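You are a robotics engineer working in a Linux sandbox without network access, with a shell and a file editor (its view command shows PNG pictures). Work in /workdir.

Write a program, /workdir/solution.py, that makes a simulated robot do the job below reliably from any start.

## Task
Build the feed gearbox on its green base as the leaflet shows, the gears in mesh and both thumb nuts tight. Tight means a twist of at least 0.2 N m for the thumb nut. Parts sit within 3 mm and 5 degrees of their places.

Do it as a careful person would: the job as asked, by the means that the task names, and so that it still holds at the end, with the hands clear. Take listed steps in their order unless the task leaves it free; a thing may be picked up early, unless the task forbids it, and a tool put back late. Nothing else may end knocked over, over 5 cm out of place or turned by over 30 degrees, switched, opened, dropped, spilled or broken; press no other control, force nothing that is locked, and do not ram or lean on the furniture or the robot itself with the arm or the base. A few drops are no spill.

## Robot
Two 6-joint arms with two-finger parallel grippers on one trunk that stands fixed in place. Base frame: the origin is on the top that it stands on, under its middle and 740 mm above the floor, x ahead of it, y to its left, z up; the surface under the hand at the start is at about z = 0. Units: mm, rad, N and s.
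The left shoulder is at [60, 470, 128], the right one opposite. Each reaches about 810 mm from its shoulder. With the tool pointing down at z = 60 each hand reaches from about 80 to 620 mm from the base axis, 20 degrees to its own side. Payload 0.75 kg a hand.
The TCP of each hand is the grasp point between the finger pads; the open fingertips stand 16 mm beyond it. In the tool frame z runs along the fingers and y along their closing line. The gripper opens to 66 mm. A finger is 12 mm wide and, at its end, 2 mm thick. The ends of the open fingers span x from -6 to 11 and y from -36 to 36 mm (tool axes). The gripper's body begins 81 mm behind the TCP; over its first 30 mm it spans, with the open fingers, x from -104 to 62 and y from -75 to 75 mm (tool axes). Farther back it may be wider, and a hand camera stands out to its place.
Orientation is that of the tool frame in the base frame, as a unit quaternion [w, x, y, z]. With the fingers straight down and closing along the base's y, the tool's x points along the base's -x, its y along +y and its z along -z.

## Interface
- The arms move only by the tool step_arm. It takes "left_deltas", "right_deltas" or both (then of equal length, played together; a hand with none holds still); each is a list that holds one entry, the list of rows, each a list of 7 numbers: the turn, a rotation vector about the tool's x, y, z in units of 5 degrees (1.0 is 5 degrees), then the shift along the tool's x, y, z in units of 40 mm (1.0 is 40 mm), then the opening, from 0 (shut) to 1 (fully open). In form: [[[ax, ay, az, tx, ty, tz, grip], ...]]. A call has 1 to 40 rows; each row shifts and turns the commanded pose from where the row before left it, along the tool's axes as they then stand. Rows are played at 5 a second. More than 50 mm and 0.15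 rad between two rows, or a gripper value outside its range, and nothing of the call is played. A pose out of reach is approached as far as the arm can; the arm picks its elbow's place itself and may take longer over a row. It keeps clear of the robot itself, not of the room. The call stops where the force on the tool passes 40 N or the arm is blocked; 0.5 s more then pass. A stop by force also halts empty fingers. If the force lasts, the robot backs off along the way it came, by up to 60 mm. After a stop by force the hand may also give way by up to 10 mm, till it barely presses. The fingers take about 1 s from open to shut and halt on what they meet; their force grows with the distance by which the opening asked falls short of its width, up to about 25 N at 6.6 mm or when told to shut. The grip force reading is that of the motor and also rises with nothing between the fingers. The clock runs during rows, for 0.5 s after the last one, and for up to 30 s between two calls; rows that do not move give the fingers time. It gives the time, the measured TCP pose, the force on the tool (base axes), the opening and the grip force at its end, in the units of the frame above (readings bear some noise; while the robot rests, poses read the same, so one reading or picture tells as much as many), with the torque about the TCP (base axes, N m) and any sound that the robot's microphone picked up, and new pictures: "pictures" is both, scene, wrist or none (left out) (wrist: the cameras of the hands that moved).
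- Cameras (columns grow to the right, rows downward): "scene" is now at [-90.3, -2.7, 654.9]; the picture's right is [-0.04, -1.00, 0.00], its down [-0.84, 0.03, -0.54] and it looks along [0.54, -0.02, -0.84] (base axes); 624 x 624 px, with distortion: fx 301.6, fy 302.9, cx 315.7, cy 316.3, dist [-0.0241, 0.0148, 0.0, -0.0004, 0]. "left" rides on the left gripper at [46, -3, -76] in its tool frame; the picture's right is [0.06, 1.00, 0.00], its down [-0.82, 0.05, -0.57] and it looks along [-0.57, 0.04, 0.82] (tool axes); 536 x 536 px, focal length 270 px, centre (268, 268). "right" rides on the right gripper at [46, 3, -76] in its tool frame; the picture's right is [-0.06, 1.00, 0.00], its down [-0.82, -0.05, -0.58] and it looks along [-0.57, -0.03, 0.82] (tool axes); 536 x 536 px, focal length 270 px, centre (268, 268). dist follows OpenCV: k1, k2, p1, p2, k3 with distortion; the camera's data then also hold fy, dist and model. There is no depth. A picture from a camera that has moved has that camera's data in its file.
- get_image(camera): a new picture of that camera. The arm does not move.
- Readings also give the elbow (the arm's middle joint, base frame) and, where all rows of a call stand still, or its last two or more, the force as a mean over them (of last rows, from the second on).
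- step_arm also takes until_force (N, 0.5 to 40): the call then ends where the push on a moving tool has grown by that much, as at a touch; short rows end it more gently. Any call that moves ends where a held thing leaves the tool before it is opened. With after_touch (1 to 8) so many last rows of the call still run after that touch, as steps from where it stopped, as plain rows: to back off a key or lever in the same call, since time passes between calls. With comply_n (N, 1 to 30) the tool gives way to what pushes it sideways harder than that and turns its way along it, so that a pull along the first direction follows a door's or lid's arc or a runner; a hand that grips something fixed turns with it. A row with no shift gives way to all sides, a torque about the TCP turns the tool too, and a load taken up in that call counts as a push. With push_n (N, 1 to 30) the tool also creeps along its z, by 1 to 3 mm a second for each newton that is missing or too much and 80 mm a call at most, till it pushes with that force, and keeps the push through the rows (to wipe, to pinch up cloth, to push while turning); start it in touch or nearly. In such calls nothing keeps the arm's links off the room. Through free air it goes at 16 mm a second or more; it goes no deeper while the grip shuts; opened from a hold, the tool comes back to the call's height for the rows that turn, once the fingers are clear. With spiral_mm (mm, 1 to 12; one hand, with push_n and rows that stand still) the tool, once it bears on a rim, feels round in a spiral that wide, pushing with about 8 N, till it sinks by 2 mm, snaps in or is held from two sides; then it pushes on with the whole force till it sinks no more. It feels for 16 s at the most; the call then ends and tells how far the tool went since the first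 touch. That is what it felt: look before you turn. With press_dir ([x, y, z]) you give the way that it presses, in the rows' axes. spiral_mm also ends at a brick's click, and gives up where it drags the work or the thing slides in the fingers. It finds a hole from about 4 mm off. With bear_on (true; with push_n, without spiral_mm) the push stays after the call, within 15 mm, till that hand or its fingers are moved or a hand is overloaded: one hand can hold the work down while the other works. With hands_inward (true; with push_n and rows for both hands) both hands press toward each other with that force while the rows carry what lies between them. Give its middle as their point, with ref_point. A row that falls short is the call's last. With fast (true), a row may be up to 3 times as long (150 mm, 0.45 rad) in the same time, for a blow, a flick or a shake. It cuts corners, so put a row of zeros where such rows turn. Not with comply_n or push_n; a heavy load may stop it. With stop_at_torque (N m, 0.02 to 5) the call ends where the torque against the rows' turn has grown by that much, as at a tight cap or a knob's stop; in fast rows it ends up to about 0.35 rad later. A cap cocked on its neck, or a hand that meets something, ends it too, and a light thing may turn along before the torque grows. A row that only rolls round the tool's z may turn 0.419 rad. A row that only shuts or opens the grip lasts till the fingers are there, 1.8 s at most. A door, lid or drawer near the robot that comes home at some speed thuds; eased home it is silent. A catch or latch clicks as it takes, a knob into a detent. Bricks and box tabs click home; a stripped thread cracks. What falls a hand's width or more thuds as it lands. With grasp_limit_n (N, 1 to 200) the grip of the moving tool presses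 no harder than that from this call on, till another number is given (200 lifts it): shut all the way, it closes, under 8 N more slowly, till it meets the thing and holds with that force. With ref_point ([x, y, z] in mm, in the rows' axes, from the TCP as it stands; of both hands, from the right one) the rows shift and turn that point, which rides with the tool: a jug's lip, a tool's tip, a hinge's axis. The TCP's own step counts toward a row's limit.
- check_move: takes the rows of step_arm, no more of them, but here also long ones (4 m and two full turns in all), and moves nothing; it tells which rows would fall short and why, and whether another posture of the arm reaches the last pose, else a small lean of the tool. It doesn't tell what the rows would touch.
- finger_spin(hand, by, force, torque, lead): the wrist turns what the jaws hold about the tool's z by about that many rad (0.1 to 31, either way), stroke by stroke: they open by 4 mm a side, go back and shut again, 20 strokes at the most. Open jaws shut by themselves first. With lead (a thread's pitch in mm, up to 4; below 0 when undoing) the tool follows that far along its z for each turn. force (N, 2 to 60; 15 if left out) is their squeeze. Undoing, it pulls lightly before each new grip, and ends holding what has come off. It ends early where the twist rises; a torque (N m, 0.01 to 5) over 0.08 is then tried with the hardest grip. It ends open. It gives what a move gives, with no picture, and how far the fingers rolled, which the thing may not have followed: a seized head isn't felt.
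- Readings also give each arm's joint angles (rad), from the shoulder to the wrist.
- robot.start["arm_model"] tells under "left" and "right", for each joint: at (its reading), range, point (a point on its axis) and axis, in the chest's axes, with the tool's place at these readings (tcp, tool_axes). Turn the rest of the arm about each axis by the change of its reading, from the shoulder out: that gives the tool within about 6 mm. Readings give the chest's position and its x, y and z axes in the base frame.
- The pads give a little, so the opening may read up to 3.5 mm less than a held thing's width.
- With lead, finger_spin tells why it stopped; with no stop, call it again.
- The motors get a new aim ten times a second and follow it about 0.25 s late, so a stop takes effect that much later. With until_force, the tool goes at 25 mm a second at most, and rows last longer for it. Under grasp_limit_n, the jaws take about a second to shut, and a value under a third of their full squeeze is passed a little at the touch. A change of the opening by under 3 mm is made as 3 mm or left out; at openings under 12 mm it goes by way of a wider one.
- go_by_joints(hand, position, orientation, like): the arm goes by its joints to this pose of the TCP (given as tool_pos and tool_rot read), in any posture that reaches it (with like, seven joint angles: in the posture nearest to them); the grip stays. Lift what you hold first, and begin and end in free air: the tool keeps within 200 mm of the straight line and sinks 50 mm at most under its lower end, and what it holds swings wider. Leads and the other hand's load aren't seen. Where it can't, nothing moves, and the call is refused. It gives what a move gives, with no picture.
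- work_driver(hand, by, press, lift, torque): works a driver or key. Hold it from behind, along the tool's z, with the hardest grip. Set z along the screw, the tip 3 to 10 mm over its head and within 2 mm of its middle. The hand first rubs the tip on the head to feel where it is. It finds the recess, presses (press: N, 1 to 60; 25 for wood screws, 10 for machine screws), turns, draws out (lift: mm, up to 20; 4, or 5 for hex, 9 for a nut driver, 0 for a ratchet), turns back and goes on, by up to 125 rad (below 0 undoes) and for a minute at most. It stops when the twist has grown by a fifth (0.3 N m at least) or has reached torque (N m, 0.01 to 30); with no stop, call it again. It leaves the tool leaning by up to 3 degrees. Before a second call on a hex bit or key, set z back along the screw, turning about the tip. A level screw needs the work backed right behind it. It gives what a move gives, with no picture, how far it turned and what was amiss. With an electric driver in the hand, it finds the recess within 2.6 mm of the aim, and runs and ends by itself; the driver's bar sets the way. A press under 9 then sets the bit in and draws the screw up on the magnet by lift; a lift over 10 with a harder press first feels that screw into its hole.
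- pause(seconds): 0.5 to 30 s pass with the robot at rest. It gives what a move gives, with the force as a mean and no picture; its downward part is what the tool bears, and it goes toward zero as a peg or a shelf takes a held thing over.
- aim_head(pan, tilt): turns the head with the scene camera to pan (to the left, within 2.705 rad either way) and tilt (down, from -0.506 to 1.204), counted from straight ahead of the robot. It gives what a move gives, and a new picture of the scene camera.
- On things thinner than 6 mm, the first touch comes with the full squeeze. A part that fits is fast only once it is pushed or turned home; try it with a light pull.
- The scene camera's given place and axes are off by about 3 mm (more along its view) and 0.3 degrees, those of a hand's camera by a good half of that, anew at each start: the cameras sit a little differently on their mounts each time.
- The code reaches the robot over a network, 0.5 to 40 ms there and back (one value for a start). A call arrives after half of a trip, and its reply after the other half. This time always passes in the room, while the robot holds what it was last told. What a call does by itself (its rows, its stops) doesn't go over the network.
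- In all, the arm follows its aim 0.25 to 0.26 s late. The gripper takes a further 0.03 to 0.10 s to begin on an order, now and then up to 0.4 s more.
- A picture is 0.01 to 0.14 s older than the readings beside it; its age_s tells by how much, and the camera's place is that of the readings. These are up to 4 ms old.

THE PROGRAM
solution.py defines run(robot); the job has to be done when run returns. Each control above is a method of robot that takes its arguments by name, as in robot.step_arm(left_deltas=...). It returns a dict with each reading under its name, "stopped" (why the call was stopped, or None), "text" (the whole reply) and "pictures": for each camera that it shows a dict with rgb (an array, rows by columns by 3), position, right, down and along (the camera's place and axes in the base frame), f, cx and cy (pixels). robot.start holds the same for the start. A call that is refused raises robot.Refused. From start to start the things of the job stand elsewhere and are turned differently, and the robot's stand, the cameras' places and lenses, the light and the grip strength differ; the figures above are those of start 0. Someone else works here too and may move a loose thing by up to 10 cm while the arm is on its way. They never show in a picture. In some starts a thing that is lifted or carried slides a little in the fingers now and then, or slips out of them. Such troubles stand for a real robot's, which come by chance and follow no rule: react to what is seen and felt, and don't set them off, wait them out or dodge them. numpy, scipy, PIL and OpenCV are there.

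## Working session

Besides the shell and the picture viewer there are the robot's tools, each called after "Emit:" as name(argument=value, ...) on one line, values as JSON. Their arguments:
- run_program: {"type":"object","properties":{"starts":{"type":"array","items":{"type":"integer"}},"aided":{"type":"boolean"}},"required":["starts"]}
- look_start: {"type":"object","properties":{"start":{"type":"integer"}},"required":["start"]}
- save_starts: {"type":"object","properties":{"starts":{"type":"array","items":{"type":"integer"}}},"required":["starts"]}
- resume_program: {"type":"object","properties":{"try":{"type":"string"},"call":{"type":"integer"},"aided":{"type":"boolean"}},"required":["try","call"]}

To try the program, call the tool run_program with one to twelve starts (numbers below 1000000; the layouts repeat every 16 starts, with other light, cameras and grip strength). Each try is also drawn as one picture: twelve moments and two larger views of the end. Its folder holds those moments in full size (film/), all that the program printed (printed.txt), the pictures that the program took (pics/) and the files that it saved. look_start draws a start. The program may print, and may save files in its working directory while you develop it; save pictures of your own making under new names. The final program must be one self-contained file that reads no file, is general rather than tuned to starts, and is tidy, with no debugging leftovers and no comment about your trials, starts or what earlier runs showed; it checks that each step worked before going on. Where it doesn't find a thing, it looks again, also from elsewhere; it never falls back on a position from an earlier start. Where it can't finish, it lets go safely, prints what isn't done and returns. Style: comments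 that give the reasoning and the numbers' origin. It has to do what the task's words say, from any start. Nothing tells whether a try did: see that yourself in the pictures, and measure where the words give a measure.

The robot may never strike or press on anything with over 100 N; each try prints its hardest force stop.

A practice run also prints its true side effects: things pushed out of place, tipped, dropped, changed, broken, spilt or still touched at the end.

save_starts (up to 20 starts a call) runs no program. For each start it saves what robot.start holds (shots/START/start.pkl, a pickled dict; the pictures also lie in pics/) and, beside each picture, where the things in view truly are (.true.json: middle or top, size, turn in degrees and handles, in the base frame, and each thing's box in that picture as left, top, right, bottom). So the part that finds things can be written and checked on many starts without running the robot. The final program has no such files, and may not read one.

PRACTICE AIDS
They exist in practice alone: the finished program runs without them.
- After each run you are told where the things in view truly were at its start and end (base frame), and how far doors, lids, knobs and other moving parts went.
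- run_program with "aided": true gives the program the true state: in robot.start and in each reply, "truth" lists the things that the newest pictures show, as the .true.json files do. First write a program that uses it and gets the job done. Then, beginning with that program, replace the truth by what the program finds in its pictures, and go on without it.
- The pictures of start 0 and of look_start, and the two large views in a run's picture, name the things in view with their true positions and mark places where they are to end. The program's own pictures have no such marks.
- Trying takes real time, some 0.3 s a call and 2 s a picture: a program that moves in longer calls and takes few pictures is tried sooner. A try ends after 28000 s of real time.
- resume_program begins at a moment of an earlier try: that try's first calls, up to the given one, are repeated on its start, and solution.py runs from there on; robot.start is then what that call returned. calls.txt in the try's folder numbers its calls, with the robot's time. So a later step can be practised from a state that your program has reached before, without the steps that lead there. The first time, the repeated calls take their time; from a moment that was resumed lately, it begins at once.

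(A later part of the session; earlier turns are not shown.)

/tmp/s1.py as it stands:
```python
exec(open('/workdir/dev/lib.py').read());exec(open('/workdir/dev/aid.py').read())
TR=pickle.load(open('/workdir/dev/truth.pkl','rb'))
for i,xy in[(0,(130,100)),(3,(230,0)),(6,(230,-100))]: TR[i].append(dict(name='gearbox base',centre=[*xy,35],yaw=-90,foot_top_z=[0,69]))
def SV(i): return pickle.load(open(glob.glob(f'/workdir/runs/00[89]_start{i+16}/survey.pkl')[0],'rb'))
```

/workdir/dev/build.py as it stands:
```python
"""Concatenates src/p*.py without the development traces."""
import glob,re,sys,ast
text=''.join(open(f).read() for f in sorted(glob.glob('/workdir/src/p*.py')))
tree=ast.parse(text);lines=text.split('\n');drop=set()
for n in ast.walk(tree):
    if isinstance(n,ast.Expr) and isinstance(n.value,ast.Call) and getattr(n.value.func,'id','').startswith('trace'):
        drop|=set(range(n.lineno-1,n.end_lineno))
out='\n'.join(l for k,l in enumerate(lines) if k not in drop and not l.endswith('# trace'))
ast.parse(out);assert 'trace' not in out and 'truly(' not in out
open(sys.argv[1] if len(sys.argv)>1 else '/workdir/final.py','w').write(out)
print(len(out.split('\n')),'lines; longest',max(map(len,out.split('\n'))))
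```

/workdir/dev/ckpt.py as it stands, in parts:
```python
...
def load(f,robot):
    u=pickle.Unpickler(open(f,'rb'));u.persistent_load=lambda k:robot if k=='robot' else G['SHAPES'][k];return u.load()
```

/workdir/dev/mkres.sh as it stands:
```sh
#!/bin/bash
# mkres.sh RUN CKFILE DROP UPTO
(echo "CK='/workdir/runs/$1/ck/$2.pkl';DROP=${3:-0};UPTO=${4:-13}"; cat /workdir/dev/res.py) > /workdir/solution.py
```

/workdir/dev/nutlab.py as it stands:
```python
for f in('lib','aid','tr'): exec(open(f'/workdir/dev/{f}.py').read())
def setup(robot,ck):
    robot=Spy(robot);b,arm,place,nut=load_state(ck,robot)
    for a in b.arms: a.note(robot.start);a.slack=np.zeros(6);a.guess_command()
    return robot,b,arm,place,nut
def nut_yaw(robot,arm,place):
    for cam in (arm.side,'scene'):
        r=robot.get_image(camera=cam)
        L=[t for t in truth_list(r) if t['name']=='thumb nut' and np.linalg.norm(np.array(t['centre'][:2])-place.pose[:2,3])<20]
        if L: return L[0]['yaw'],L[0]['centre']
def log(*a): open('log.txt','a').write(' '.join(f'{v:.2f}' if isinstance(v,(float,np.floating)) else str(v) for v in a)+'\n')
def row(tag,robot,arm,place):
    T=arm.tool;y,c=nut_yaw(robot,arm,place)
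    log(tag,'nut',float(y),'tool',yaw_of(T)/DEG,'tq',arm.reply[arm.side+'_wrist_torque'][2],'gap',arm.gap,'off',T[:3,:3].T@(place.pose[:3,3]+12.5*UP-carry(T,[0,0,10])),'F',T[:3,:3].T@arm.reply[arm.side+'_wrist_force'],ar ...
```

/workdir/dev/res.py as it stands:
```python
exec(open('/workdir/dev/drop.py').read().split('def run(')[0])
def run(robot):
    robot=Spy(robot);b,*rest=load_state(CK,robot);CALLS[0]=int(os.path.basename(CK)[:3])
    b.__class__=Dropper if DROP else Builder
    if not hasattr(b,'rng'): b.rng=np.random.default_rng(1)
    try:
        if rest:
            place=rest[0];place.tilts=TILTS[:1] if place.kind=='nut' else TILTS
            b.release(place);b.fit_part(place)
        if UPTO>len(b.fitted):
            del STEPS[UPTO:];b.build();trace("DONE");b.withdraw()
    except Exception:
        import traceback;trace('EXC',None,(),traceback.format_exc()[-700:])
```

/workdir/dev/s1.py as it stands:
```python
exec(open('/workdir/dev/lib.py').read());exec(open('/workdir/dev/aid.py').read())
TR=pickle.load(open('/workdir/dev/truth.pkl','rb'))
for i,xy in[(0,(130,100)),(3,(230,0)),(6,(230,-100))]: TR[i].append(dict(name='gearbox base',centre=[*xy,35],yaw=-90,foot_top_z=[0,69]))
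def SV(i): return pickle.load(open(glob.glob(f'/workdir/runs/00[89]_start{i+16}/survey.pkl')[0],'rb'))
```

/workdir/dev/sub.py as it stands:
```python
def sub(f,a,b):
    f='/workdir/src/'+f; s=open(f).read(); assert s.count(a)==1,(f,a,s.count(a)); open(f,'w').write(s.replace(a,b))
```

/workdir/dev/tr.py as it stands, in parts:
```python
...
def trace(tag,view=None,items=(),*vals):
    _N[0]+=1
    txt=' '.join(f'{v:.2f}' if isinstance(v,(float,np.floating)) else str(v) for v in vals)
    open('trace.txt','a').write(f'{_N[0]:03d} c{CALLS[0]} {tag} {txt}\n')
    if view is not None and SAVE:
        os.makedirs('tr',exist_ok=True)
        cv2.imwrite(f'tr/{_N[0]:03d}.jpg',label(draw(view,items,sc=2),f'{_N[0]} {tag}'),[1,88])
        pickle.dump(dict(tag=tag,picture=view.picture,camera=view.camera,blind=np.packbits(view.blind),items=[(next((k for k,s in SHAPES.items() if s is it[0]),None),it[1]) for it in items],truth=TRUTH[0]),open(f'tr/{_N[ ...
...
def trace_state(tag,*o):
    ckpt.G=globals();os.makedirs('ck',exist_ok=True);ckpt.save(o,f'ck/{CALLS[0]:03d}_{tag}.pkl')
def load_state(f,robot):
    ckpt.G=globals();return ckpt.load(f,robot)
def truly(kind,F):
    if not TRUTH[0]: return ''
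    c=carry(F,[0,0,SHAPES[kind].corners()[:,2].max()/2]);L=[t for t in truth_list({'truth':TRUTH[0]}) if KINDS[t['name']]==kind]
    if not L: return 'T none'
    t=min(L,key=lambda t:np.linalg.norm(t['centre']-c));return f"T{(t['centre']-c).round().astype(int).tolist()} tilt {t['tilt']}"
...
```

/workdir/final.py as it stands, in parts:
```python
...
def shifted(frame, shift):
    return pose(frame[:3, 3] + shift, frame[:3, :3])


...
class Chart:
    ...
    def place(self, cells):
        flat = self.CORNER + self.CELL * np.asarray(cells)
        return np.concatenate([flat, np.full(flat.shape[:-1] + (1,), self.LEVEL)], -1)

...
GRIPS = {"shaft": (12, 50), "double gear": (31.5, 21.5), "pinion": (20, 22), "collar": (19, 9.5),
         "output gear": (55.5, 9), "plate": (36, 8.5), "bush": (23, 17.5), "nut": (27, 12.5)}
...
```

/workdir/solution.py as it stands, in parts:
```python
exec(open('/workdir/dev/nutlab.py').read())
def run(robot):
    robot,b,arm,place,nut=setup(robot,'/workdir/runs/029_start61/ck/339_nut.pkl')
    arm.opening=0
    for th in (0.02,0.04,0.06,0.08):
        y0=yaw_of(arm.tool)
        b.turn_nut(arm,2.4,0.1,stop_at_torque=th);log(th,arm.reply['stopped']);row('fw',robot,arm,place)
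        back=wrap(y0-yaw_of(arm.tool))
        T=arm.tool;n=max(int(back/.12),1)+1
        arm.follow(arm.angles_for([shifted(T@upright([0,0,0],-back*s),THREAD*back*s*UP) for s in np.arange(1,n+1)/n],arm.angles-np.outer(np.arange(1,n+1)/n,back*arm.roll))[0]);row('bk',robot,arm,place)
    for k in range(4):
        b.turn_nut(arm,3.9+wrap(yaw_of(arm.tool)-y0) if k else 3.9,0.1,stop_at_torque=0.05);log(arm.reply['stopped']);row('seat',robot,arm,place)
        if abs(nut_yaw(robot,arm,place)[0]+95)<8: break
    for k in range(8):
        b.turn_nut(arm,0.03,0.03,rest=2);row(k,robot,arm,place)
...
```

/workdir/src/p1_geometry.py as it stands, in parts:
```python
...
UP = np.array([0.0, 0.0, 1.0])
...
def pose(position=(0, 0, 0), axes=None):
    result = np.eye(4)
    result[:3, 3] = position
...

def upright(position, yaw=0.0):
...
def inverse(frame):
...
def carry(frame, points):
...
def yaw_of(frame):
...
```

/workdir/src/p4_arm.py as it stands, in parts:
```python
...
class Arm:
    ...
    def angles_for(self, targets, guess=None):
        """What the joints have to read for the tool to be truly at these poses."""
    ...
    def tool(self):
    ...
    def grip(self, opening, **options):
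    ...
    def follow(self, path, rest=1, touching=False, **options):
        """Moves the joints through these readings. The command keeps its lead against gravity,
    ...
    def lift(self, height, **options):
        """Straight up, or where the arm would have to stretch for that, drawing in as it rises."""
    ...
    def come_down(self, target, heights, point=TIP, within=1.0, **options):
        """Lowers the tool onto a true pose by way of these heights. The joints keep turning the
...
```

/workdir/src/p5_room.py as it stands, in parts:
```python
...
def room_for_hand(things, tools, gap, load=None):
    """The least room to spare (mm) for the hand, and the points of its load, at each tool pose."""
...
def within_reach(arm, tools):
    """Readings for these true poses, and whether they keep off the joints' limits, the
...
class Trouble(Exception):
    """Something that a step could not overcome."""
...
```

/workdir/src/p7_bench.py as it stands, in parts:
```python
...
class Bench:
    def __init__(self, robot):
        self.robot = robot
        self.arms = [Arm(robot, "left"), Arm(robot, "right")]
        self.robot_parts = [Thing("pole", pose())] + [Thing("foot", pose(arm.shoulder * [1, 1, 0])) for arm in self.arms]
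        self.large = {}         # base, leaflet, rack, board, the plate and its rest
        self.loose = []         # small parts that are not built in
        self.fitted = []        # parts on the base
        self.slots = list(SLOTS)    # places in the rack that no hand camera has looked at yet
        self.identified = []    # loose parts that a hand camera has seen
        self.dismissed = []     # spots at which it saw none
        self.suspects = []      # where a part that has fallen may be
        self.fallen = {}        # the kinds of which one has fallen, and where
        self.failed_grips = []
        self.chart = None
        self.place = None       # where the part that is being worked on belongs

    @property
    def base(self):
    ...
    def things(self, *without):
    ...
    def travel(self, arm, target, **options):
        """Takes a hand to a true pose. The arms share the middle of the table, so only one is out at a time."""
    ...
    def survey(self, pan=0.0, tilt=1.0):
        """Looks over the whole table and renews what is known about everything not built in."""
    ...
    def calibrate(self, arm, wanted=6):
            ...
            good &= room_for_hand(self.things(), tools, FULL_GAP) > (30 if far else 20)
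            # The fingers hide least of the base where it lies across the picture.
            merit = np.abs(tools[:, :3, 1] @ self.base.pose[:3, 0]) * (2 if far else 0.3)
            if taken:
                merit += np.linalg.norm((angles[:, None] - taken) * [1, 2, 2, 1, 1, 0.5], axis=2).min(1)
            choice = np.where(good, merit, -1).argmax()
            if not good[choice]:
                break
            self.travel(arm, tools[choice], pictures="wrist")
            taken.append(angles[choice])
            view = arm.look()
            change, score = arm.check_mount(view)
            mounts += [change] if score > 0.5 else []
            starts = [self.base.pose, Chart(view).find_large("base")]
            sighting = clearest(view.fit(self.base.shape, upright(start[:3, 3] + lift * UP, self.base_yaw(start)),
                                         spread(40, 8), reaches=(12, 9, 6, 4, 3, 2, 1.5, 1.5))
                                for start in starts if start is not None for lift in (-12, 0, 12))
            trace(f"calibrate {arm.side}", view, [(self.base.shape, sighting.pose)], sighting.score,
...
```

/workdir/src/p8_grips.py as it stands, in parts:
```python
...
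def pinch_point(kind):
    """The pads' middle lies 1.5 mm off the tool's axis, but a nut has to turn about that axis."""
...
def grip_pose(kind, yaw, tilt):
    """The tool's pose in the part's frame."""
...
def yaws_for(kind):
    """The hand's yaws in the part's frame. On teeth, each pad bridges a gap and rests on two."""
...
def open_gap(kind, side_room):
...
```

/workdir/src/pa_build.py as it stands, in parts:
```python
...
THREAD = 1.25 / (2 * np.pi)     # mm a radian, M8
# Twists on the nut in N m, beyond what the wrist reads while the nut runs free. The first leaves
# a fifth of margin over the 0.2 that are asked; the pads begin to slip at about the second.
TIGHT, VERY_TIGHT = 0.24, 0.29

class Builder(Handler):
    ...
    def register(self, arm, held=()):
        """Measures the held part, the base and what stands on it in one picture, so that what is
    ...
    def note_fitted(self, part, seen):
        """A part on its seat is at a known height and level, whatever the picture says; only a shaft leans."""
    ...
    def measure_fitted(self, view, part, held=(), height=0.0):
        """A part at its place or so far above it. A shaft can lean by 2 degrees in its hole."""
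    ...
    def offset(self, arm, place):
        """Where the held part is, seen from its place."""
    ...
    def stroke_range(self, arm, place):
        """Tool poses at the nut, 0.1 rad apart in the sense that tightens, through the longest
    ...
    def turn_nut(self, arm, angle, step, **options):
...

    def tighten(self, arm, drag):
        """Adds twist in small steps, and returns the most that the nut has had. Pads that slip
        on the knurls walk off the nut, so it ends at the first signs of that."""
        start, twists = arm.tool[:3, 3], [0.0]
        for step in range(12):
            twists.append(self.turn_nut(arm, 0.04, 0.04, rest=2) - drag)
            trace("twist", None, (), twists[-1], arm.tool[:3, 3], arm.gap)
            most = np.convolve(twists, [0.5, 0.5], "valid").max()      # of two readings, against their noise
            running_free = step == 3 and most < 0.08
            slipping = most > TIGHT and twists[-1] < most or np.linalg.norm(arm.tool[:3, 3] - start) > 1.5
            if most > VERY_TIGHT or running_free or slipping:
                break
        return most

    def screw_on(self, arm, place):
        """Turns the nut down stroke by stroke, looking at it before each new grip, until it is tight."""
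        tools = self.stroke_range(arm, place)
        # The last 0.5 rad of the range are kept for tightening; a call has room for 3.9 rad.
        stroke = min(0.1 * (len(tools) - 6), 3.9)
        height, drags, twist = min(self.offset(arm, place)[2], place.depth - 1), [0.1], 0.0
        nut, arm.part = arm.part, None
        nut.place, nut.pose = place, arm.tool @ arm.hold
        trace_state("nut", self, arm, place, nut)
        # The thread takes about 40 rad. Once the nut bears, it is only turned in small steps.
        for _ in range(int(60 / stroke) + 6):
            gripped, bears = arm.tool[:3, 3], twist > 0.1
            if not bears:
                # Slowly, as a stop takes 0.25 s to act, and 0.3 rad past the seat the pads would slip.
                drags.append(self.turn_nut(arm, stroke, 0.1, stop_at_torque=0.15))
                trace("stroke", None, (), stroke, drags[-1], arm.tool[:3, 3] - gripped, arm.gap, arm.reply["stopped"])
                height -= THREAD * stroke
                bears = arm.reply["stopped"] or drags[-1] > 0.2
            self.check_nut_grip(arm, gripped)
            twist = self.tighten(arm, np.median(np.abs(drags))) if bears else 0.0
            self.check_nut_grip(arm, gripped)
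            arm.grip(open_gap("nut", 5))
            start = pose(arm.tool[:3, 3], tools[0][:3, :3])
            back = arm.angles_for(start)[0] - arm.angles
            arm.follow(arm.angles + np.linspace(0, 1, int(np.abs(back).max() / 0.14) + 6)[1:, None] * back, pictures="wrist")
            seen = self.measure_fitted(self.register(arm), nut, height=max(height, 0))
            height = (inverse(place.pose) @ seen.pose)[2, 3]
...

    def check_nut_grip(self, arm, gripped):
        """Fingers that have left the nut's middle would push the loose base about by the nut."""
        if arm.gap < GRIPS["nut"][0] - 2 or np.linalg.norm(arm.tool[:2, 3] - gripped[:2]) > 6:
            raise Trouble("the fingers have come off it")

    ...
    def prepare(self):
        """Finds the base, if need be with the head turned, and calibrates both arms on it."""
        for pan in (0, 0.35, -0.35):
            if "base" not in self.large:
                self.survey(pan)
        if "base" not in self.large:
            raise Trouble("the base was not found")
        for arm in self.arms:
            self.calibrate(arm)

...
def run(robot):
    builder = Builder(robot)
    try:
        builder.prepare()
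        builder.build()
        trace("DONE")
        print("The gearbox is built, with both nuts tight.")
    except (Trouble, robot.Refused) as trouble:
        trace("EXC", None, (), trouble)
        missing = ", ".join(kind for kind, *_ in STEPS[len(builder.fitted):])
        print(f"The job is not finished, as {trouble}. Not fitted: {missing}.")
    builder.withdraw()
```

```bash
cd /workdir && cat > /tmp/ed.py <<'EOF'
exec(open('/workdir/dev/sub.py').read())
s=open('/workdir/src/pa_build.py').read()
a=s.index("    def tighten(self, arm, drag):"); b=s.index("    def check_nut_grip(")
s=s[:a]+'''    def tighten(self, arm, drag):
        """Adds twist in small steps, and returns the most that the nut has had. Pads that slip
        ride up on the knurls and walk off the nut, so it ends at the first signs of that."""
        start, twists, gaps = arm.tool[:3, 3], [0.0], [arm.gap]
        for step in range(14):
            twists.append(self.turn_nut(arm, 0.035, 0.035, rest=2) - drag)
            gaps.append(arm.gap)
            trace("twist", None, (), twists[-1], arm.tool[:3, 3], arm.gap)
            most = np.convolve(twists, [0.5, 0.5], "valid").max()      # of two readings, against their noise
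            # Pads that have closed on the knurls' crests give no twist until they have slid off them.
            running_free = step >= 4 and most < BEARING and arm.gap > gaps[-4] - 0.15
            slipping = arm.gap > min(gaps) + 0.55 or np.linalg.norm(arm.tool[:3, 3] - start) > 1.5
            if most > VERY_TIGHT or running_free or slipping:
                break
        return most

    def run_down(self, arm, angle, drags):
        """Turns the nut through one stroke; if it meets its seat, tightens it. Returns its twist.
        It goes slowly, as a stop takes 0.25 s to act and 0.2 rad past the seat the pads would slip."""
        end = arm.angles @ arm.roll + angle
        # A rough spot in the thread can stop the hand too, so the limit rises after a false stop.
        for limit in (0.05, 0.08, 0.12):
            drag = self.turn_nut(arm, end - arm.angles @ arm.roll, 0.1, stop_at_torque=limit)
            trace("stroke", None, (), limit, drag, arm.tool[:3, 3], arm.gap, arm.reply["stopped"])
            if not arm.reply["stopped"] and drag < np.median(drags) + BEARING:
                drags.append(abs(drag))
                break
            twist = self.tighten(arm, np.median(drags))
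            if twist > BEARING or end - arm.angles @ arm.roll < 0.2:
                return twist
        return 0.0

    def screw_on(self, arm, place):
        """Turns the nut down stroke by stroke, looking at it before each new grip, until it is tight."""
        tools = self.stroke_range(arm, place)
        # The last 0.5 rad of the range are kept for tightening; a call has room for 3.9 rad.
        stroke = np.clip(0.1 * (len(tools) - 6), 0.3, 3.9)
        height, drags, twists = min(self.offset(arm, place)[2], place.depth - 1), [0.1], []
        nut, arm.part = arm.part, None
        nut.place, nut.pose = place, arm.tool @ arm.hold
        trace_state("nut", self, arm, place, nut)
        # The thread takes about 40 rad. Once the nut bears, it is only turned in small steps.
        for _ in range(int(60 / stroke) + 6):
            gripped = arm.tool[:3, 3]
            twist = self.tighten(arm, np.median(drags)) if twists else self.run_down(arm, stroke, drags)
            self.check_nut_grip(arm, gripped)
            # A nut that bears can't turn to suit the pads, so they come back by a whole number of flats.
            askew = yaw_of(inverse(tools[0]) @ arm.tool) % FLAT if twist > BEARING else 0.0
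            start = pose(arm.tool[:3, 3], (tools[0] @ upright([0, 0, 0], askew))[:3, :3])
            arm.grip(open_gap("nut", 5))
            back = arm.angles_for(start)[0] - arm.angles
            arm.follow(arm.angles + np.linspace(0, 1, int(np.abs(back).max() / 0.14) + 6)[1:, None] * back, pictures="wrist")
            seen = self.measure_fitted(self.register(arm), nut, height=max(height - THREAD * stroke, 0))
            height = (inverse(place.pose) @ seen.pose)[2, 3]
            trace("nut seen", None, (), seen.score, (inverse(place.pose) @ seen.pose)[:3, 3], twist, truly("nut", seen.pose))
            if seen.score < 0.4:
                raise Trouble("it can't be made out on its stud")
            nut.pose = seen.pose
            # A nut that binds at the top of its thread gives twist as well, but it is seen
            # 7 to 9 mm over the plate, and a seated one 1 to 4 mm.
            twists = twists + [twist] if twist > BEARING and height < 5.5 else []
            if twists and (twist > TIGHT or len(twists) == 3):
                if twist <= TIGHT:
                    self.doubts.append(f"one nut took only {max(twists):.2f} N m before the pads slipped")
                self.note_fitted(nut, nut.pose)
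                return arm.lift(45)
            start[:3, 3] = carry(nut.pose, GRIPS["nut"][1] * UP) - start[:3, :3] @ pinch_point("nut")
            arm.come_down(start, (), pinch_point("nut"), 0.8)
            arm.grip(0)
            self.check_nut_grip(arm, start[:3, 3])
        raise Trouble("it did not become tight")

'''+s[b:]
open('/workdir/src/pa_build.py','w').write(s)
sub('pa_build.py','''# Twists on the nut in N m, beyond what the wrist reads while the nut runs free. The first leaves
# a fifth of margin over the 0.2 that are asked; the pads begin to slip at about the second.
TIGHT, VERY_TIGHT = 0.24, 0.29''','''FLAT = np.pi / 8                # the nut's knurled rim has 16 flats
# Twists on the nut in N m, beyond what the wrist reads while the nut runs free: three times the
# reading's noise, what the job asks, and what the hand aims for unless its pads slip first.
# The wrist's own drag is less at rest than in motion, so such a twist errs on the low side.
BEARING, TIGHT, VERY_TIGHT = 0.08, 0.2, 0.29''')
sub('pa_build.py','''        print("The gearbox is built, with both nuts tight.")''','''        print(f"The gearbox is built, but {' and '.join(builder.doubts)}." if builder.doubts
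              else "The gearbox is built, with both nuts tight.")''')
sub('pa_build.py','''            if "base" not in self.large:
                self.survey(pan)
''','''            if "base" not in self.large:
                with contextlib.suppress(Trouble):
                    self.survey(pan)
''')
sub('p7_bench.py','''        self.place = None       # where the part that is being worked on belongs
''','''        self.place = None       # where the part that is being worked on belongs
        self.doubts = []        # what has been done but could not be confirmed
''')
sub('p7_bench.py','''            self.travel(arm, tools[choice], pictures="wrist")
            taken''','''            with contextlib.suppress(Trouble):      # a picture from where the hand has got to does as well
                self.travel(arm, tools[choice], pictures="wrist")
            taken''')
EOF
python3 /tmp/ed.py && python3 dev/build.py && sed -i "s/    if not hasattr(b,'rng')/    if not hasattr(b,'doubts'): b.doubts=[]\n    if not hasattr(b,'rng')/" dev/res.py && dev/mkres.sh 029_start62 372_step12 0 13; grep -n "def yaw_of" -A4 src/p1_geometry.py; grep -n "def upright" -A4 src/p1_geometry.py
```

```text
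2274 lines; longest 140
86:def yaw_of(frame):
87-    return np.arctan2(frame[1, 0], frame[0, 0])
88-
89-
90-def lean_of(frame):
36:def upright(position, yaw=0.0):
37-    return pose(position, turn([0, 0, yaw]))
38-
39-
40-def inverse(frame):
```

Emit:
resume_program(try="029_start62", call=372, aided=true)

```text
start 62: the program ran to its end; ended at 1141 s after 27 calls; force stops 0; side effects: none; picture: runs/035_start62/film.png
truly, at the start (base frame, mm): gear shaft middle [202.0, 223.0, 38.0], turned -94.0 degrees; flanged bush middle [138.0, 226.0, 30.0], turned -94.0 degrees; gear shaft middle [198.0, 167.0, 38.0], turned -94.0 degrees; flanged bush middle [134.0, 171.0, 30.0], turned -94.0 degrees; gear shaft middle [195.0, 111.0, 38.0], turned -94.0 degrees; flanged bush middle [131.0, 115.0, 30.0], turned -94.0 degrees; small pinion middle [473.0, -302.0, 13.0], turned -167.0 degrees; double gear middle [315.0, -353.0, 23.0], turned 49.0 degrees; spacer collar middle [375.0, -266.0, 7.0], turned -129.0 degrees; output gear middle [10.0, -169.0, 6.0], turned -125.0 degrees; bearing plate middle [352.0, -63.0, 25.0], turned -112.0 degrees; thumb nut middle [193.0, -474.0, 9.0], turned 73.0 degrees; thumb nut middle [387.0, -326.0, 9.0], turned 178.0 degrees; plate rest middle [352.0, -63.0, 10.0], turned -112.0 degrees; gearbox base middle [230.0, -100.0, 35.0], turned -90.0 degrees; shaft board middle [166.0, 169.0, 10.0], turned -94.0 degrees
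truly, at the end (base frame, mm): flanged bush middle [230.0, -140.0, 59.0], turned 46.0 degrees; flanged bush middle [229.0, -60.0, 59.0], turned 151.0 degrees; flanged bush middle [230.0, -100.0, 59.0], turned -119.0 degrees; small pinion middle [229.0, -60.0, 35.0], turned -60.0 degrees; double gear middle [230.0, -100.0, 35.0], turned 90.0 degrees; output gear middle [230.0, -140.0, 42.0], turned -159.0 degrees; bearing plate middle [230.0, -100.0, 54.0], turned -90.0 degrees; thumb nut middle [193.0, -474.0, 9.0], turned 73.0 degrees; thumb nut middle [230.0, -8.0, 68.0], turned -7.0 degrees; gear board middle [260.0, -350.0, 5.0], turned -90.0 degrees; shaft board middle [166.0, 171.0, 10.0], turned -93.0 degrees; gearbox base middle [230.0, -100.0, 35.0], turned -90.0 degrees
Trouble with the nut: no hand can get at it.
Trouble with the nut: no hand can get at it.
Trouble with the nut: no hand can get at it.
Trouble with the nut: no hand can get at it.
Trouble with the nut: no hand can get at it.
Trouble with the nut: no hand can get at it.
Trouble with the nut: no hand can get at it.
Trouble with the nut: no hand can get at it.
```

```bash
cd /workdir && cut -c1-170 runs/035_start62/trace.txt | head -30; ls runs/035_start62/ck; cat dev/tr.py | head -60; grep -a "nut" runs/029_start62/trace.txt | grep -a "examine\|closed" | cut -c1-200 | tail; grep -n "out of reach" -r runs/029_start62/*.txt | head -3 | cut -c1-400
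```

```text
001 c374 survey [('nut', [192, -473])]
002 c375 ways [(0, 0.03, 145), (90, 0.35, 110)]
003 c375 examine nut nut 0.76 115 shaft 0.35 110 [ 195.14 -473.32    0.33] 1.33 T[-2, -1, 0] tilt 0
004 c377 survey [('nut', [195, -473])]
005 c378 survey []
006 c378 TROUBLE no hand can get at it
007 c380 survey [('nut', [195, -473])]
008 c381 survey []
009 c381 TROUBLE no hand can get at it
010 c383 survey [('nut', [195, -473])]
011 c384 survey []
012 c384 TROUBLE no hand can get at it
013 c386 survey [('nut', [195, -473])]
014 c387 survey []
015 c387 TROUBLE no hand can get at it
016 c389 survey [('nut', [195, -473])]
017 c390 survey []
018 c390 TROUBLE no hand can get at it
019 c392 survey [('nut', [195, -473])]
020 c393 survey []
021 c393 TROUBLE no hand can get at it
022 c395 survey [('nut', [195, -473])]
023 c396 survey []
024 c396 TROUBLE no hand can get at it
025 c398 survey [('nut', [195, -473])]
026 c399 survey []
027 c399 TROUBLE no hand can get at it
028 c399 EXC Traceback (most recent call last):
  File "solution.py", line 13, in run
    del STEPS[UPTO:];b.build();trace("DONE");b.withdraw()
372_step12.pkl
378_trouble.pkl
381_trouble.pkl
384_trouble.pkl
387_trouble.pkl
390_trouble.pkl
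393_trouble.pkl
396_trouble.pkl
399_trouble.pkl
# development tracing (stripped from the final build)
_N=[0];LOG=[];_T0=time.time();SAVE=True
def trace(tag,view=None,items=(),*vals):
    _N[0]+=1
    txt=' '.join(f'{v:.2f}' if isinstance(v,(float,np.floating)) else str(v) for v in vals)
    open('trace.txt','a').write(f'{_N[0]:03d} c{CALLS[0]} {tag} {txt}\n')
    if view is not None and SAVE:
        os.makedirs('tr',exist_ok=True)
        cv2.imwrite(f'tr/{_N[0]:03d}.jpg',label(draw(view,items,sc=2),f'{_N[0]} {tag}'),[1,88])
        pickle.dump(dict(tag=tag,picture=view.picture,camera=view.camera,blind=np.packbits(view.blind),items=[(next((k for k,s in SHAPES.items() if s is it[0]),None),it[1]) for it in items],truth=TRUTH[0]),open(f'tr/{_N[0]:03d}.pkl','wb'))
CALLS=[0];TRUTH=[None]
class Spy:
    def __init__(s,robot): s._r=robot;s.start=robot.start;s.Refused=robot.Refused
    def __getattr__(s,n):
        f=getattr(s._r,n)
        def g(**k):
            r=f(**k);CALLS[0]+=1
            if r.get('truth'): TRUTH[0]=r['truth']
            return r
        return g
def loadtr(f):
    d=pickle.load(open(f,'rb'));v=View(d['picture'],d['camera']);v.blind=np.unpackbits(d['blind'])[:v.blind.size].reshape(v.blind.shape)>0;return v,d
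def trace_move(arm,start,path,lead):
    pickle.dump(dict(side=arm.side,call=CALLS[0],start=start,path=np.array(path),lead=lead,slack=arm.slack,end=arm.angles,cmd=arm.solve(arm.command,arm.angles)[0],clock=arm.reply['clock'],force=arm.reply[arm.side+'_wrist_force'],part=arm.part.kind if arm.part else None),open('moves.pkl','ab'))
sys.path.insert(0,'/workdir/dev');import ckpt
def trace_state(tag,*o):
    ckpt.G=globals();os.makedirs('ck',exist_ok=True);ckpt.save(o,f'ck/{CALLS[0]:03d}_{tag}.pkl')
def load_state(f,robot):
    ckpt.G=globals();return ckpt.load(f,robot)
def truly(kind,F):
    if not TRUTH[0]: return ''
    c=carry(F,[0,0,SHAPES[kind].corners()[:,2].max()/2]);L=[t for t in truth_list({'truth':TRUTH[0]}) if KINDS[t['name']]==kind]
    if not L: return 'T none'
    t=min(L,key=lambda t:np.linalg.norm(t['centre']-c));return f"T{(t['centre']-c).round().astype(int).tolist()} tilt {t['tilt']}"
def trace_pose(tag,b,arm,place):
    F=inverse(place.pose)@arm.tool@arm.hold
    trace(tag,None,(),F[:3,3],lean_of(F)/DEG,np.array(arm.reply[arm.side+'_wrist_force']))
523 c460 examine nut nut 0.75 112 [ 193.2  -473.04   -0.14] 1.02 T[0, -1, 1] tilt 0
525 c462 examine nut nut 0.78 110 [ 193.27 -473.47    0.09] 0.75 T[0, -1, 0] tilt 0
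529 c473 examine nut nut 0.00 0 [ 180.26 -487.26   -0.  ] 0.00 T[13, 13, 1] tilt 0
533 c476 examine nut nut 0.00 0 shaft 0.00 0 [ 345.76 -569.09    0.  ] 0.00 T[-153, 95, 0] tilt 0
537 c481 examine nut nut 0.00 0 shaft 0.00 0 [ 193.43 -537.34    0.  ] 0.00 T[0, 63, 0] tilt 0
541 c484 examine nut nut 0.35 145 shaft 0.36 114 [ 312.05 -256.5    15.91] 46.79 T[-125, -217, -13] tilt 0
545 c487 examine nut nut 0.09 21 shaft 0.00 0 [ 294.02 -234.01    5.79] 46.00 T[-59, 223, 56] tilt 0
549 c490 examine nut nut 0.00 0 shaft 0.00 0 [ 429.14 -304.59    0.  ] 0.00 T[-236, -169, 0] tilt 0
553 c497 examine nut nut 0.00 0 shaft 0.00 0 [ 388.05 -239.44    0.  ] 0.00 T[-158, 231, 59] tilt 0
666 c552 examine nut nut 0.00 0 [467.85 -38.4   -0.  ] 0.00 T[-238, 30, 60] tilt 0
```

```bash
cd /workdir && ls runs | grep -E "start(14|30|46|62)$"; ls dev; ls /tmp/*.py | head -80 | tr '\n' ' '
```

```text
009_start30
020_start14
021_start46
029_start62
030_start62
031_start62
035_start62
__pycache__
aid.py
build.py
ckpt.py
drop.py
dry.py
ev.py
fake.py
full.py
lib.py
mkres.sh
mktruth.py
mont.py
nutlab.py
res.py
s1.py
sub.py
sumry.sh
tr.py
truth.pkl
xl.py
/tmp/a.py /tmp/ab.py /tmp/b.py /tmp/ba.py /tmp/c.py /tmp/c1.py /tmp/d.py /tmp/d1.py /tmp/d2.py /tmp/e.py /tmp/e1.py /tmp/e10.py /tmp/e2.py /tmp/e3.py /tmp/e4.py /tmp/e5.py /tmp/e6.py /tmp/e7.py /tmp/e8.py /tmp/e9.py /tmp/ed.py /tmp/f.py /tmp/fr.py /tmp/g.py /tmp/h.py /tmp/h2.py /tmp/h3.py /tmp/h4.py /tmp/hs.py /tmp/inv.py /tmp/ms.py /tmp/mv.py /tmp/mvd.py /tmp/n1.py /tmp/p1.py /tmp/p2.py /tmp/q1.py /tmp/q2.py /tmp/q3.py /tmp/q4.py /tmp/q5.py /tmp/r1.py /tmp/r2.py /tmp/r3.py /tmp/r4.py /tmp/r5.py /tmp/r6.py /tmp/r7.py /tmp/r8.py /tmp/rel.py /tmp/res.py /tmp/s1.py /tmp/s2.py /tmp/s3.py /tmp/sh.py /tmp/t1.py /tmp/t2.py /tmp/t3.py /tmp/t4.py /tmp/t5.py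 /tmp/t6.py /tmp/t7.py /tmp/v1.py /tmp/zoom.py 
```

```bash
cd /workdir && cat > /tmp/g1.py <<'EOF'
for f in('lib','aid','tr'): exec(open(f'/workdir/dev/{f}.py').read())
b,place=load_state('/workdir/runs/035_start62/ck/378_trouble.pkl',None)
nut=[t for t in b.loose if t.kind=='nut'][0];arm=b.arms[1]
print(nut.pose[:3,3],arm.shoulder,[(t.kind,t.pose[:3,3].round()) for t in b.things() if np.linalg.norm(t.pose[:2,3]-nut.pose[:2,3])<200])
F=upright(nut.pose[:3,3])
for tilt in TILTS:
    yaws=yaws_for('nut');tools=np.array([F@grip_pose('nut',y,tilt) for y in yaws])
    ang,ok=within_reach(arm,tools);ang2,ok2=within_reach(arm,np.array([shifted(t,50*UP) for t in tools]))
    r=room_for_hand([t for t in b.things() if t.kind!='foot'],tools,41)
    g=np.linalg.norm((GUARDED@tools[:,:3,:3].swapaxes(1,2)+tools[:,None,:3,3])[...,:2]-arm.shoulder[:2],axis=-1).min(1)
    rf=room_for_hand(b.things(),tools,41)
    print(round(tilt/DEG),' '.join(f"{round(y/DEG)}:{g[k]:.0f}{'' if ok[k]&ok2[k] else 'R'}{'' if r[k]>0 else 'X'}" for k,y in enumerate(yaws) if g[k]>135))
EOF
python3 /tmp/g1.py; for r in 020_start14 021_start46; do grep -a "nut" runs/$r/trace.txt | grep -a "examine\|aside\|survey" | cut -c1-140 | head; done; cat runs/031_start62/log.txt 2>/dev/null | head -40 | cut -c1-200
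```

```text
[ 195.14 -473.32    0.33] [  60.1 -469.9  127.9] [('foot', array([  60., -470.,    0.])), ('board', array([ 260., -350.,   -0.])), ('nut', array([ 195., -473.,    0.]))]
0 
10 165:140RX 180:140RX 195:140X
-10 0:142X 15:142X 345:142X
20 150:149RX 165:161RX 180:170RX 195:159RX 210:146X
-20 0:166X 15:159X 30:146X 330:149X 345:161X
30 135:147RX 150:162RX 165:175RX 180:183RX 195:172RX 210:159X 225:144X
-30 0:183X 15:172X 30:159X 45:144 315:147X 330:162X 345:175X
40 120:142R 135:159RX 150:174RX 165:187RX 180:195RX 195:184RX 210:171RX 225:156X 240:139
-40 0:195X 15:184X 30:171X 45:156X 60:139X 300:142 315:159 330:174X 345:187X
013 c20 survey [('shaft', [205, 220]), ('shaft', [202, 164]), ('shaft', [199, 108]), ('nut', [393, -328]), ('nut', [200, -479])]
035 c44 survey [('shaft', [205, 220]), ('shaft', [202, 164]), ('nut', [393, -328]), ('nut', [200, -479])]
049 c65 survey [('shaft', [205, 220]), ('nut', [393, -328]), ('nut', [200, -479])]
203 c259 survey [('nut', [393, -328]), ('nut', [200, -479])]
204 c260 examine nut nut 0.74 108 shaft 0.04 109 [ 392.88 -327.07    1.14] 1.07 T[-6, 1, -1] tilt 0
205 c261 examine nut nut 0.70 110 [ 392.77 -327.51    1.23] 0.68 T[-6, 1, -1] tilt 0
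248 c338 survey [('nut', [200, -479])]
249 c339 examine nut nut 0.66 79 shaft 0.05 97 [ 199.63 -476.5     1.23] 0.08 T[-7, 3, -1] tilt 0
250 c340 examine nut nut 0.77 79 [ 199.88 -476.56    8.32] 0.05 T[-7, 3, -8] tilt 0
251 c343 survey [('nut', [199, -476])]
013 c20 survey [('shaft', [201, 230]), ('shaft', [197, 174]), ('shaft', [194, 118]), ('nut', [379, -312]), ('nut', [188, -459])]
027 c37 survey [('shaft', [201, 230]), ('shaft', [197, 174]), ('nut', [379, -312]), ('nut', [188, -459])]
041 c55 survey [('shaft', [201, 230]), ('nut', [379, -312]), ('nut', [188, -459])]
```

```bash
cd /workdir && sed -n '249,275p' runs/020_start14/trace.txt | cut -c1-170; tail -3 runs/020_start14/trace.txt | cut -c1-150; ls runs/030_start62 runs/031_start62 runs/032* | head -40; grep -n "board\|\"nut\"\|\"foot\"" src/p3_parts.py
```

```text
249 c339 examine nut nut 0.66 79 shaft 0.05 97 [ 199.63 -476.5     1.23] 0.08 T[-7, 3, -1] tilt 0
250 c340 examine nut nut 0.77 79 [ 199.88 -476.56    8.32] 0.05 T[-7, 3, -8] tilt 0
251 c343 survey [('nut', [199, -476])]
252 c344 examine nut nut 0.76 106 [ 199.25 -476.35    1.36] 0.27 T[-6, 2, -1] tilt 0
253 c346 examine nut nut 0.76 102 [ 200.94 -473.88    3.71] 11.76 T[-7, 1, -3] tilt 0
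254 c353 closed 0.00
255 c353 TROUBLE the fingers closed to 0.0 mm, which is not the nut's width
256 c357 survey [('nut', [200, -473])]
257 c358 TROUBLE the right arm was stopped in row 12 (right hand): the arm was blocked (arm near the robot's body); the commanded pose is now the measured one
258 c360 survey [('nut', [200, -473])]
259 c361 examine nut nut 0.75 97 [ 201.55 -472.73    4.12] 16.50 T[-7, 1, -3] tilt 0
260 c362 examine nut nut 0.69 107 [ 199.32 -476.06    1.38] 1.06 T[-6, 2, -1] tilt 0
261 c365 closed 26.90
262 c366 hold nut 0.76 0.77  [-0.27  0.05  0.4   0.05  0.24  0.19] 26.90 T[-6, 3, -1] tilt 1
263 c367 hold nut 0.80 0.80  [ 0.21  0.04 -0.38  0.    0.02  0.01] 26.90 T[-6, 4, -3] tilt 1
264 c373 survey [('nut', [124, -201])]
265 c374 examine nut nut 0.78 111 [ 124.47 -199.84    1.16] 1.08 T[-5, 4, -1] tilt 0
266 c375 examine nut nut 0.78 110 [ 124.31 -199.94    1.24] 1.12 T[-5, 4, -1] tilt 0
267 c378 closed 26.90
268 c379 hold nut 0.75 0.75  [-0.32  0.01  0.64 -0.01 -0.28 -0.01] 26.90 T[-5, 4, -1] tilt 0
269 c380 hold nut 0.76 0.76  [-0.2   0.13  0.42  0.02 -0.24 -0.01] 26.90 T[-6, 3, -1] tilt 2
270 c380 register 0.93 89 [-0.82 -0.01  0.66 -0.06  0.05 -0.52]
271 c381 hold nut 0.75 0.75  [-0.19  0.12  0.42  0.01 -0.33 -0.02] 26.90 T[-6, 3, -2] tilt 1
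272 c381 register 0.94 82 [-0.2   0.03 -0.01  0.18 -0.02 -0.12]
273 c383 above [ 0.2  -0.64 12.6 ] 0.33 [-0.5  0.   0.8]
274 c384 sink 3 r1.0 [0.22 0.75 8.91] 0.58 [-0.4 -1.8 12.4]
275 c385 stroke 3.90 0.09 [ 234.91 -194.1    86.92] 26.50 None
307 c445 register 0.79 83 [-0.09 -0.13 -0.   -0.06 -0.01 -0.07]
308 c445 nut seen 0.65 [-0.16  0.7   1.99] True T[-7, 2, -1] tilt 0
309 c447 DONE 
runs/030_start62:
calls.txt
ck
film
film.png
log.txt
pics
printed.txt
solution.py
tr
trace.txt

runs/031_start62:
calls.txt
ck
film
film.png
pics
printed.txt
solution.py
tr
trace.txt

runs/032_start0:
calls.txt
film
film.png
pics
printed.txt
probe.pkl
solution.py
start.pkl
61:    "nut": Shape().cylinder(13.35, 5.5, 17).cylinder(8, 0, 5.5).bore(4.25, 17),
63:    "board": Shape().outline(105, 75, 4, 10).box(105, 75, 0, 10),
67:    "foot": Shape().barrel(108, 0, 20).barrel(70, 20, 170).box(90, 70, 0, 70, x=-110),
72:TUMBLES = {"shaft": [90], "collar": [90], "bush": [73, 90, 180], "nut": [46, 90, 180], "pinion": [90, 113]}
```

```bash
cd /workdir && python3 - <<'EOF'
import json,glob,pickle,numpy as np
# how near to a foot do parts lie at the start, over the 16 layouts
T=pickle.load(open('dev/truth.pkl','rb'))
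print(type(T), list(T)[:5] if hasattr(T,'keys') else len(T))
k=list(T)[0];print(T[k][:2] if isinstance(T[k],list) else list(T[k].items())[:2])
EOF
```

```text
<class 'dict'> [0, 1, 2, 3, 4]
[{'name': 'gear shaft', 'centre': [275.0, 387.0, 38.0], 'size': [12.0, 12.0, 68.0], 'yaw': -94.0, 'tilt': 0, 'foot_top_z': [4.0, 72.0], 'box': [136, 323, 152, 338]}, {'name': 'flanged bush', 'centre': [212.0, 391.0, 30.0], 'size': [23.0, 23.0, 20.0], 'yaw': -94.0, 'tilt': 0, 'foot_top_z': [20.0, 40.0], 'box': [131, 352, 144, 363]}]
```

```bash
cd /workdir && cat runs/030_start62/log.txt | cut -c1-260 | head -20; cat runs/032_start0/solution.py | head -50; python3 - <<'EOF'
import pickle,numpy as np
T=pickle.load(open('/workdir/dev/truth.pkl','rb'))
for k in sorted(T):
    if k>=16: break
    out=[]
    for t in T[k]:
        if t['name'] in('gear board','shaft board','plate rest'): continue
        d=min(np.hypot(t['centre'][0]-60,t['centre'][1]-s*470) for s in(1,-1))
        if d<215: out.append(f"{t['name'].split()[-1]}{np.array(t['centre'][:2]).astype(int).tolist()}:{d:.0f}")
    print(k,out)
EOF
```

```text
c373 right n=39 clock: 970.5
   q [ 0.   -0.45  2.02 -0.01  1.51 -0.05] want-q [-0.02 -0.03  0.02  0.    0.    0.01] tool [ 294.34 -468.14  218.82]
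c375 right n=6 clock: 975.0
   q [ 0.16 -0.39  2.53 -0.13  1.29 -0.35] want-q [-0.   -0.03  0.03  0.    0.01 -0.  ] tool [ 199.48 -471.13   73.68]
c376 right n=3 clock: 976.8
   q [ 0.17 -0.36  2.56 -0.13  1.25 -0.34] want-q [ 0.01 -0.01  0.04  0.   -0.02  0.02] tool [ 195.37 -472.85   61.36]
c377 right n=5 clock: 978.4
   q [ 0.17 -0.42  2.51 -0.13  1.36 -0.36] want-q [ 0.01 -0.02  0.02  0.   -0.01  0.01] tool [ 195.28 -471.88   86.41]
c378 right n=5 clock: 980.1
   q [ 0.18 -0.39  2.55 -0.13  1.29 -0.34] want-q [ 0.01  0.06  0.07 -0.01 -0.12  0.03] tool [ 193.92 -471.57   69.54]
c379 right n=6 clock: 981.0
   q [ 0.18 -0.39  2.55 -0.13  1.29 -0.34] want-q [-0.    0.19  0.12 -0.01 -0.29  0.05] tool [ 193.82 -471.58   69.43]
c380 right n=7 clock: 981.8
   q [ 0.18 -0.39  2.55 -0.13  1.29 -0.34] want-q [-0.01  0.34  0.19 -0.02 -0.5   0.08] tool [ 193.62 -471.7    69.34]
c381 right n=6 clock: 982.5
   q [ 0.18 -0.39  2.55 -0.13  1.29 -0.34] want-q [-0.01  0.46  0.24 -0.02 -0.66  0.1 ] tool [ 193.52 -471.7    69.24]
c382 right n=6 clock: 983.3
   q [ 0.18 -0.39  2.55 -0.13  1.29 -0.34] want-q [-0.01  0.57  0.3  -0.03 -0.82  0.12] tool [ 193.42 -471.7    69.14]
c383 right n=6 clock: 984.0
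   q [ 0.18 -0.39  2.55 -0.13  1.29 -0.34] want-q [-0.02  0.68  0.35 -0.03 -0.98  0.14] tool [ 193.22 -471.61   69.14]
for f in('lib','aid','tr'): exec(open(f'/workdir/dev/{f}.py').read())
import re
def run(robot):
    b=Builder(robot)
    for a in b.arms: b.park(a)
    arm=b.arms[1];rng=np.random.default_rng(0);out=[]
    arm.follow(arm.line(pose([300,-300,260],hand_axes(0.5))))
    while len(out)<900:
        if len(out)%3<2: p=arm.shoulder*[1,1,0]+rng.uniform(115,260)*heading(rng.uniform(-.4,2.0))
        else: p=rng.uniform(80,220)*heading(rng.uniform(-1.9,1.2))
        T=pose(p+10*UP,hand_axes(rng.uniform(-np.pi,np.pi),rng.choice(TILTS)))
        out_dir=unit((p-(arm.shoulder if len(out)%3<2 else 0))*[1,1,0])
        col=np.array([shifted(T,d*out_dir) for d in np.arange(150,-1,-10)])
        ang,ok=within_reach(arm,col)
        if not ok.all(): continue
        first=arm.angles_for(shifted(col[0],100*UP))[0]
        path=[arm.chain(arm.angles+(first-arm.angles)*k/8)[0] for k in range(1,9)]+list(col)
        rows=[];c=arm.command
        for command in path:
            step=inverse(c)@command;c=command
            rows.append([*(turn_vector(step[:3,:3])/(5*DEG)).tolist(),*(step[:3,3]/40).tolist(),.6])
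        try: t=robot.check_move(right_deltas=[rows])['text']
        except robot.Refused as e: t='REF '+str(e)
        out.append((len(out)%3<2,col,ang,t))
    pickle.dump(out,open('probe.pkl','wb'));pickle.dump(robot.start,open('start.pkl','wb'))
0 ['bush[212, 391]:171', 'bush[207, 336]:199', 'gear[76, -319]:152']
1 ['shaft[120, 312]:169', 'bush[64, 282]:188', 'collar[201, -403]:156']
2 ['pinion[161, -291]:206']
3 ['pinion[140, -341]:152']
4 []
5 ['gear[72, -327]:144']
6 ['collar[211, -352]:192', 'gear[239, -440]:181']
7 ['bush[157, 295]:200', 'gear[209, -323]:209']
8 ['shaft[160, 317]:183', 'bush[97, 304]:170']
9 ['shaft[173, 337]:175', 'bush[109, 338]:141', 'bush[108, 282]:194', 'gear[107, -261]:214']
10 ['pinion[91, -264]:208', 'gear[174, -341]:172']
11 ['bush[217, 332]:209', 'nut[247, -414]:195']
12 ['gear[83, -306]:166']
13 ['bush[240, 385]:199', 'nut[137, -317]:171']
14 ['nut[193, -474]:133']
15 ['collar[236, -395]:191']
```

```bash
cd /workdir && cat > /tmp/g2.py <<'EOF'
for f in('lib','aid','tr'): exec(open(f'/workdir/dev/{f}.py').read())
import re
out=pickle.load(open('runs/032_start0/probe.pkl','rb'))
print(out[0][3][:400]);print(out[1][3][:300]);print(out[2][3][:300])
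foot=np.array([60.1,-469.9]);bad=[];good=[]
for near,col,ang,t in out:
    if not near or t.startswith('REF'): continue
    g=np.linalg.norm((GUARDED@col[:,:3,:3].swapaxes(1,2)+col[:,None,:3,3])[...,:2]-foot,axis=-1).min(1)
    rows=[int(x) for x in re.findall(r'rows? (\d+)',t)]
    if not rows: good.append(g.min());continue
    k=min(rows)-9
    if k>0: bad.append(g[k]);good.append(g[k-1])
print(len(bad),np.percentile(bad,[0,5,25,50,75,95,99,100]).round());print(len(good),np.percentile(good,[0,1,5,25,50]).round())
EOF
python3 /tmp/g2.py; cat dev/dry.py | head -60
```

```text
every row is in reach
every row is in reach
right hand would fall short: row 9, 10, 11, 12, 13 (row 9: the arm would meet the robot's body; short by 83.0 mm and 0.0 rad; another posture of the arm reaches the last pose)
248 [115. 124. 132. 136. 142. 147. 149. 151.]
571 [124. 132. 137. 146. 155.]
exec(open('/workdir/dev/s1.py').read());exec(open('/workdir/dev/tr.py').read());SAVE=False
for i in range(16):
    sv=SV(i)
    class R:
        start=sv[0]
        def aim_head(pan,tilt): return sv[1]
    b=Bench(R)
    for a in b.arms: a.note(sv[1])
    b.survey()
    from collections import Counter
    print(i,dict(Counter(t.kind for t in b.loose)),{k:round(yaw_of(t.pose)/DEG) for k,t in b.large.items()})
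```

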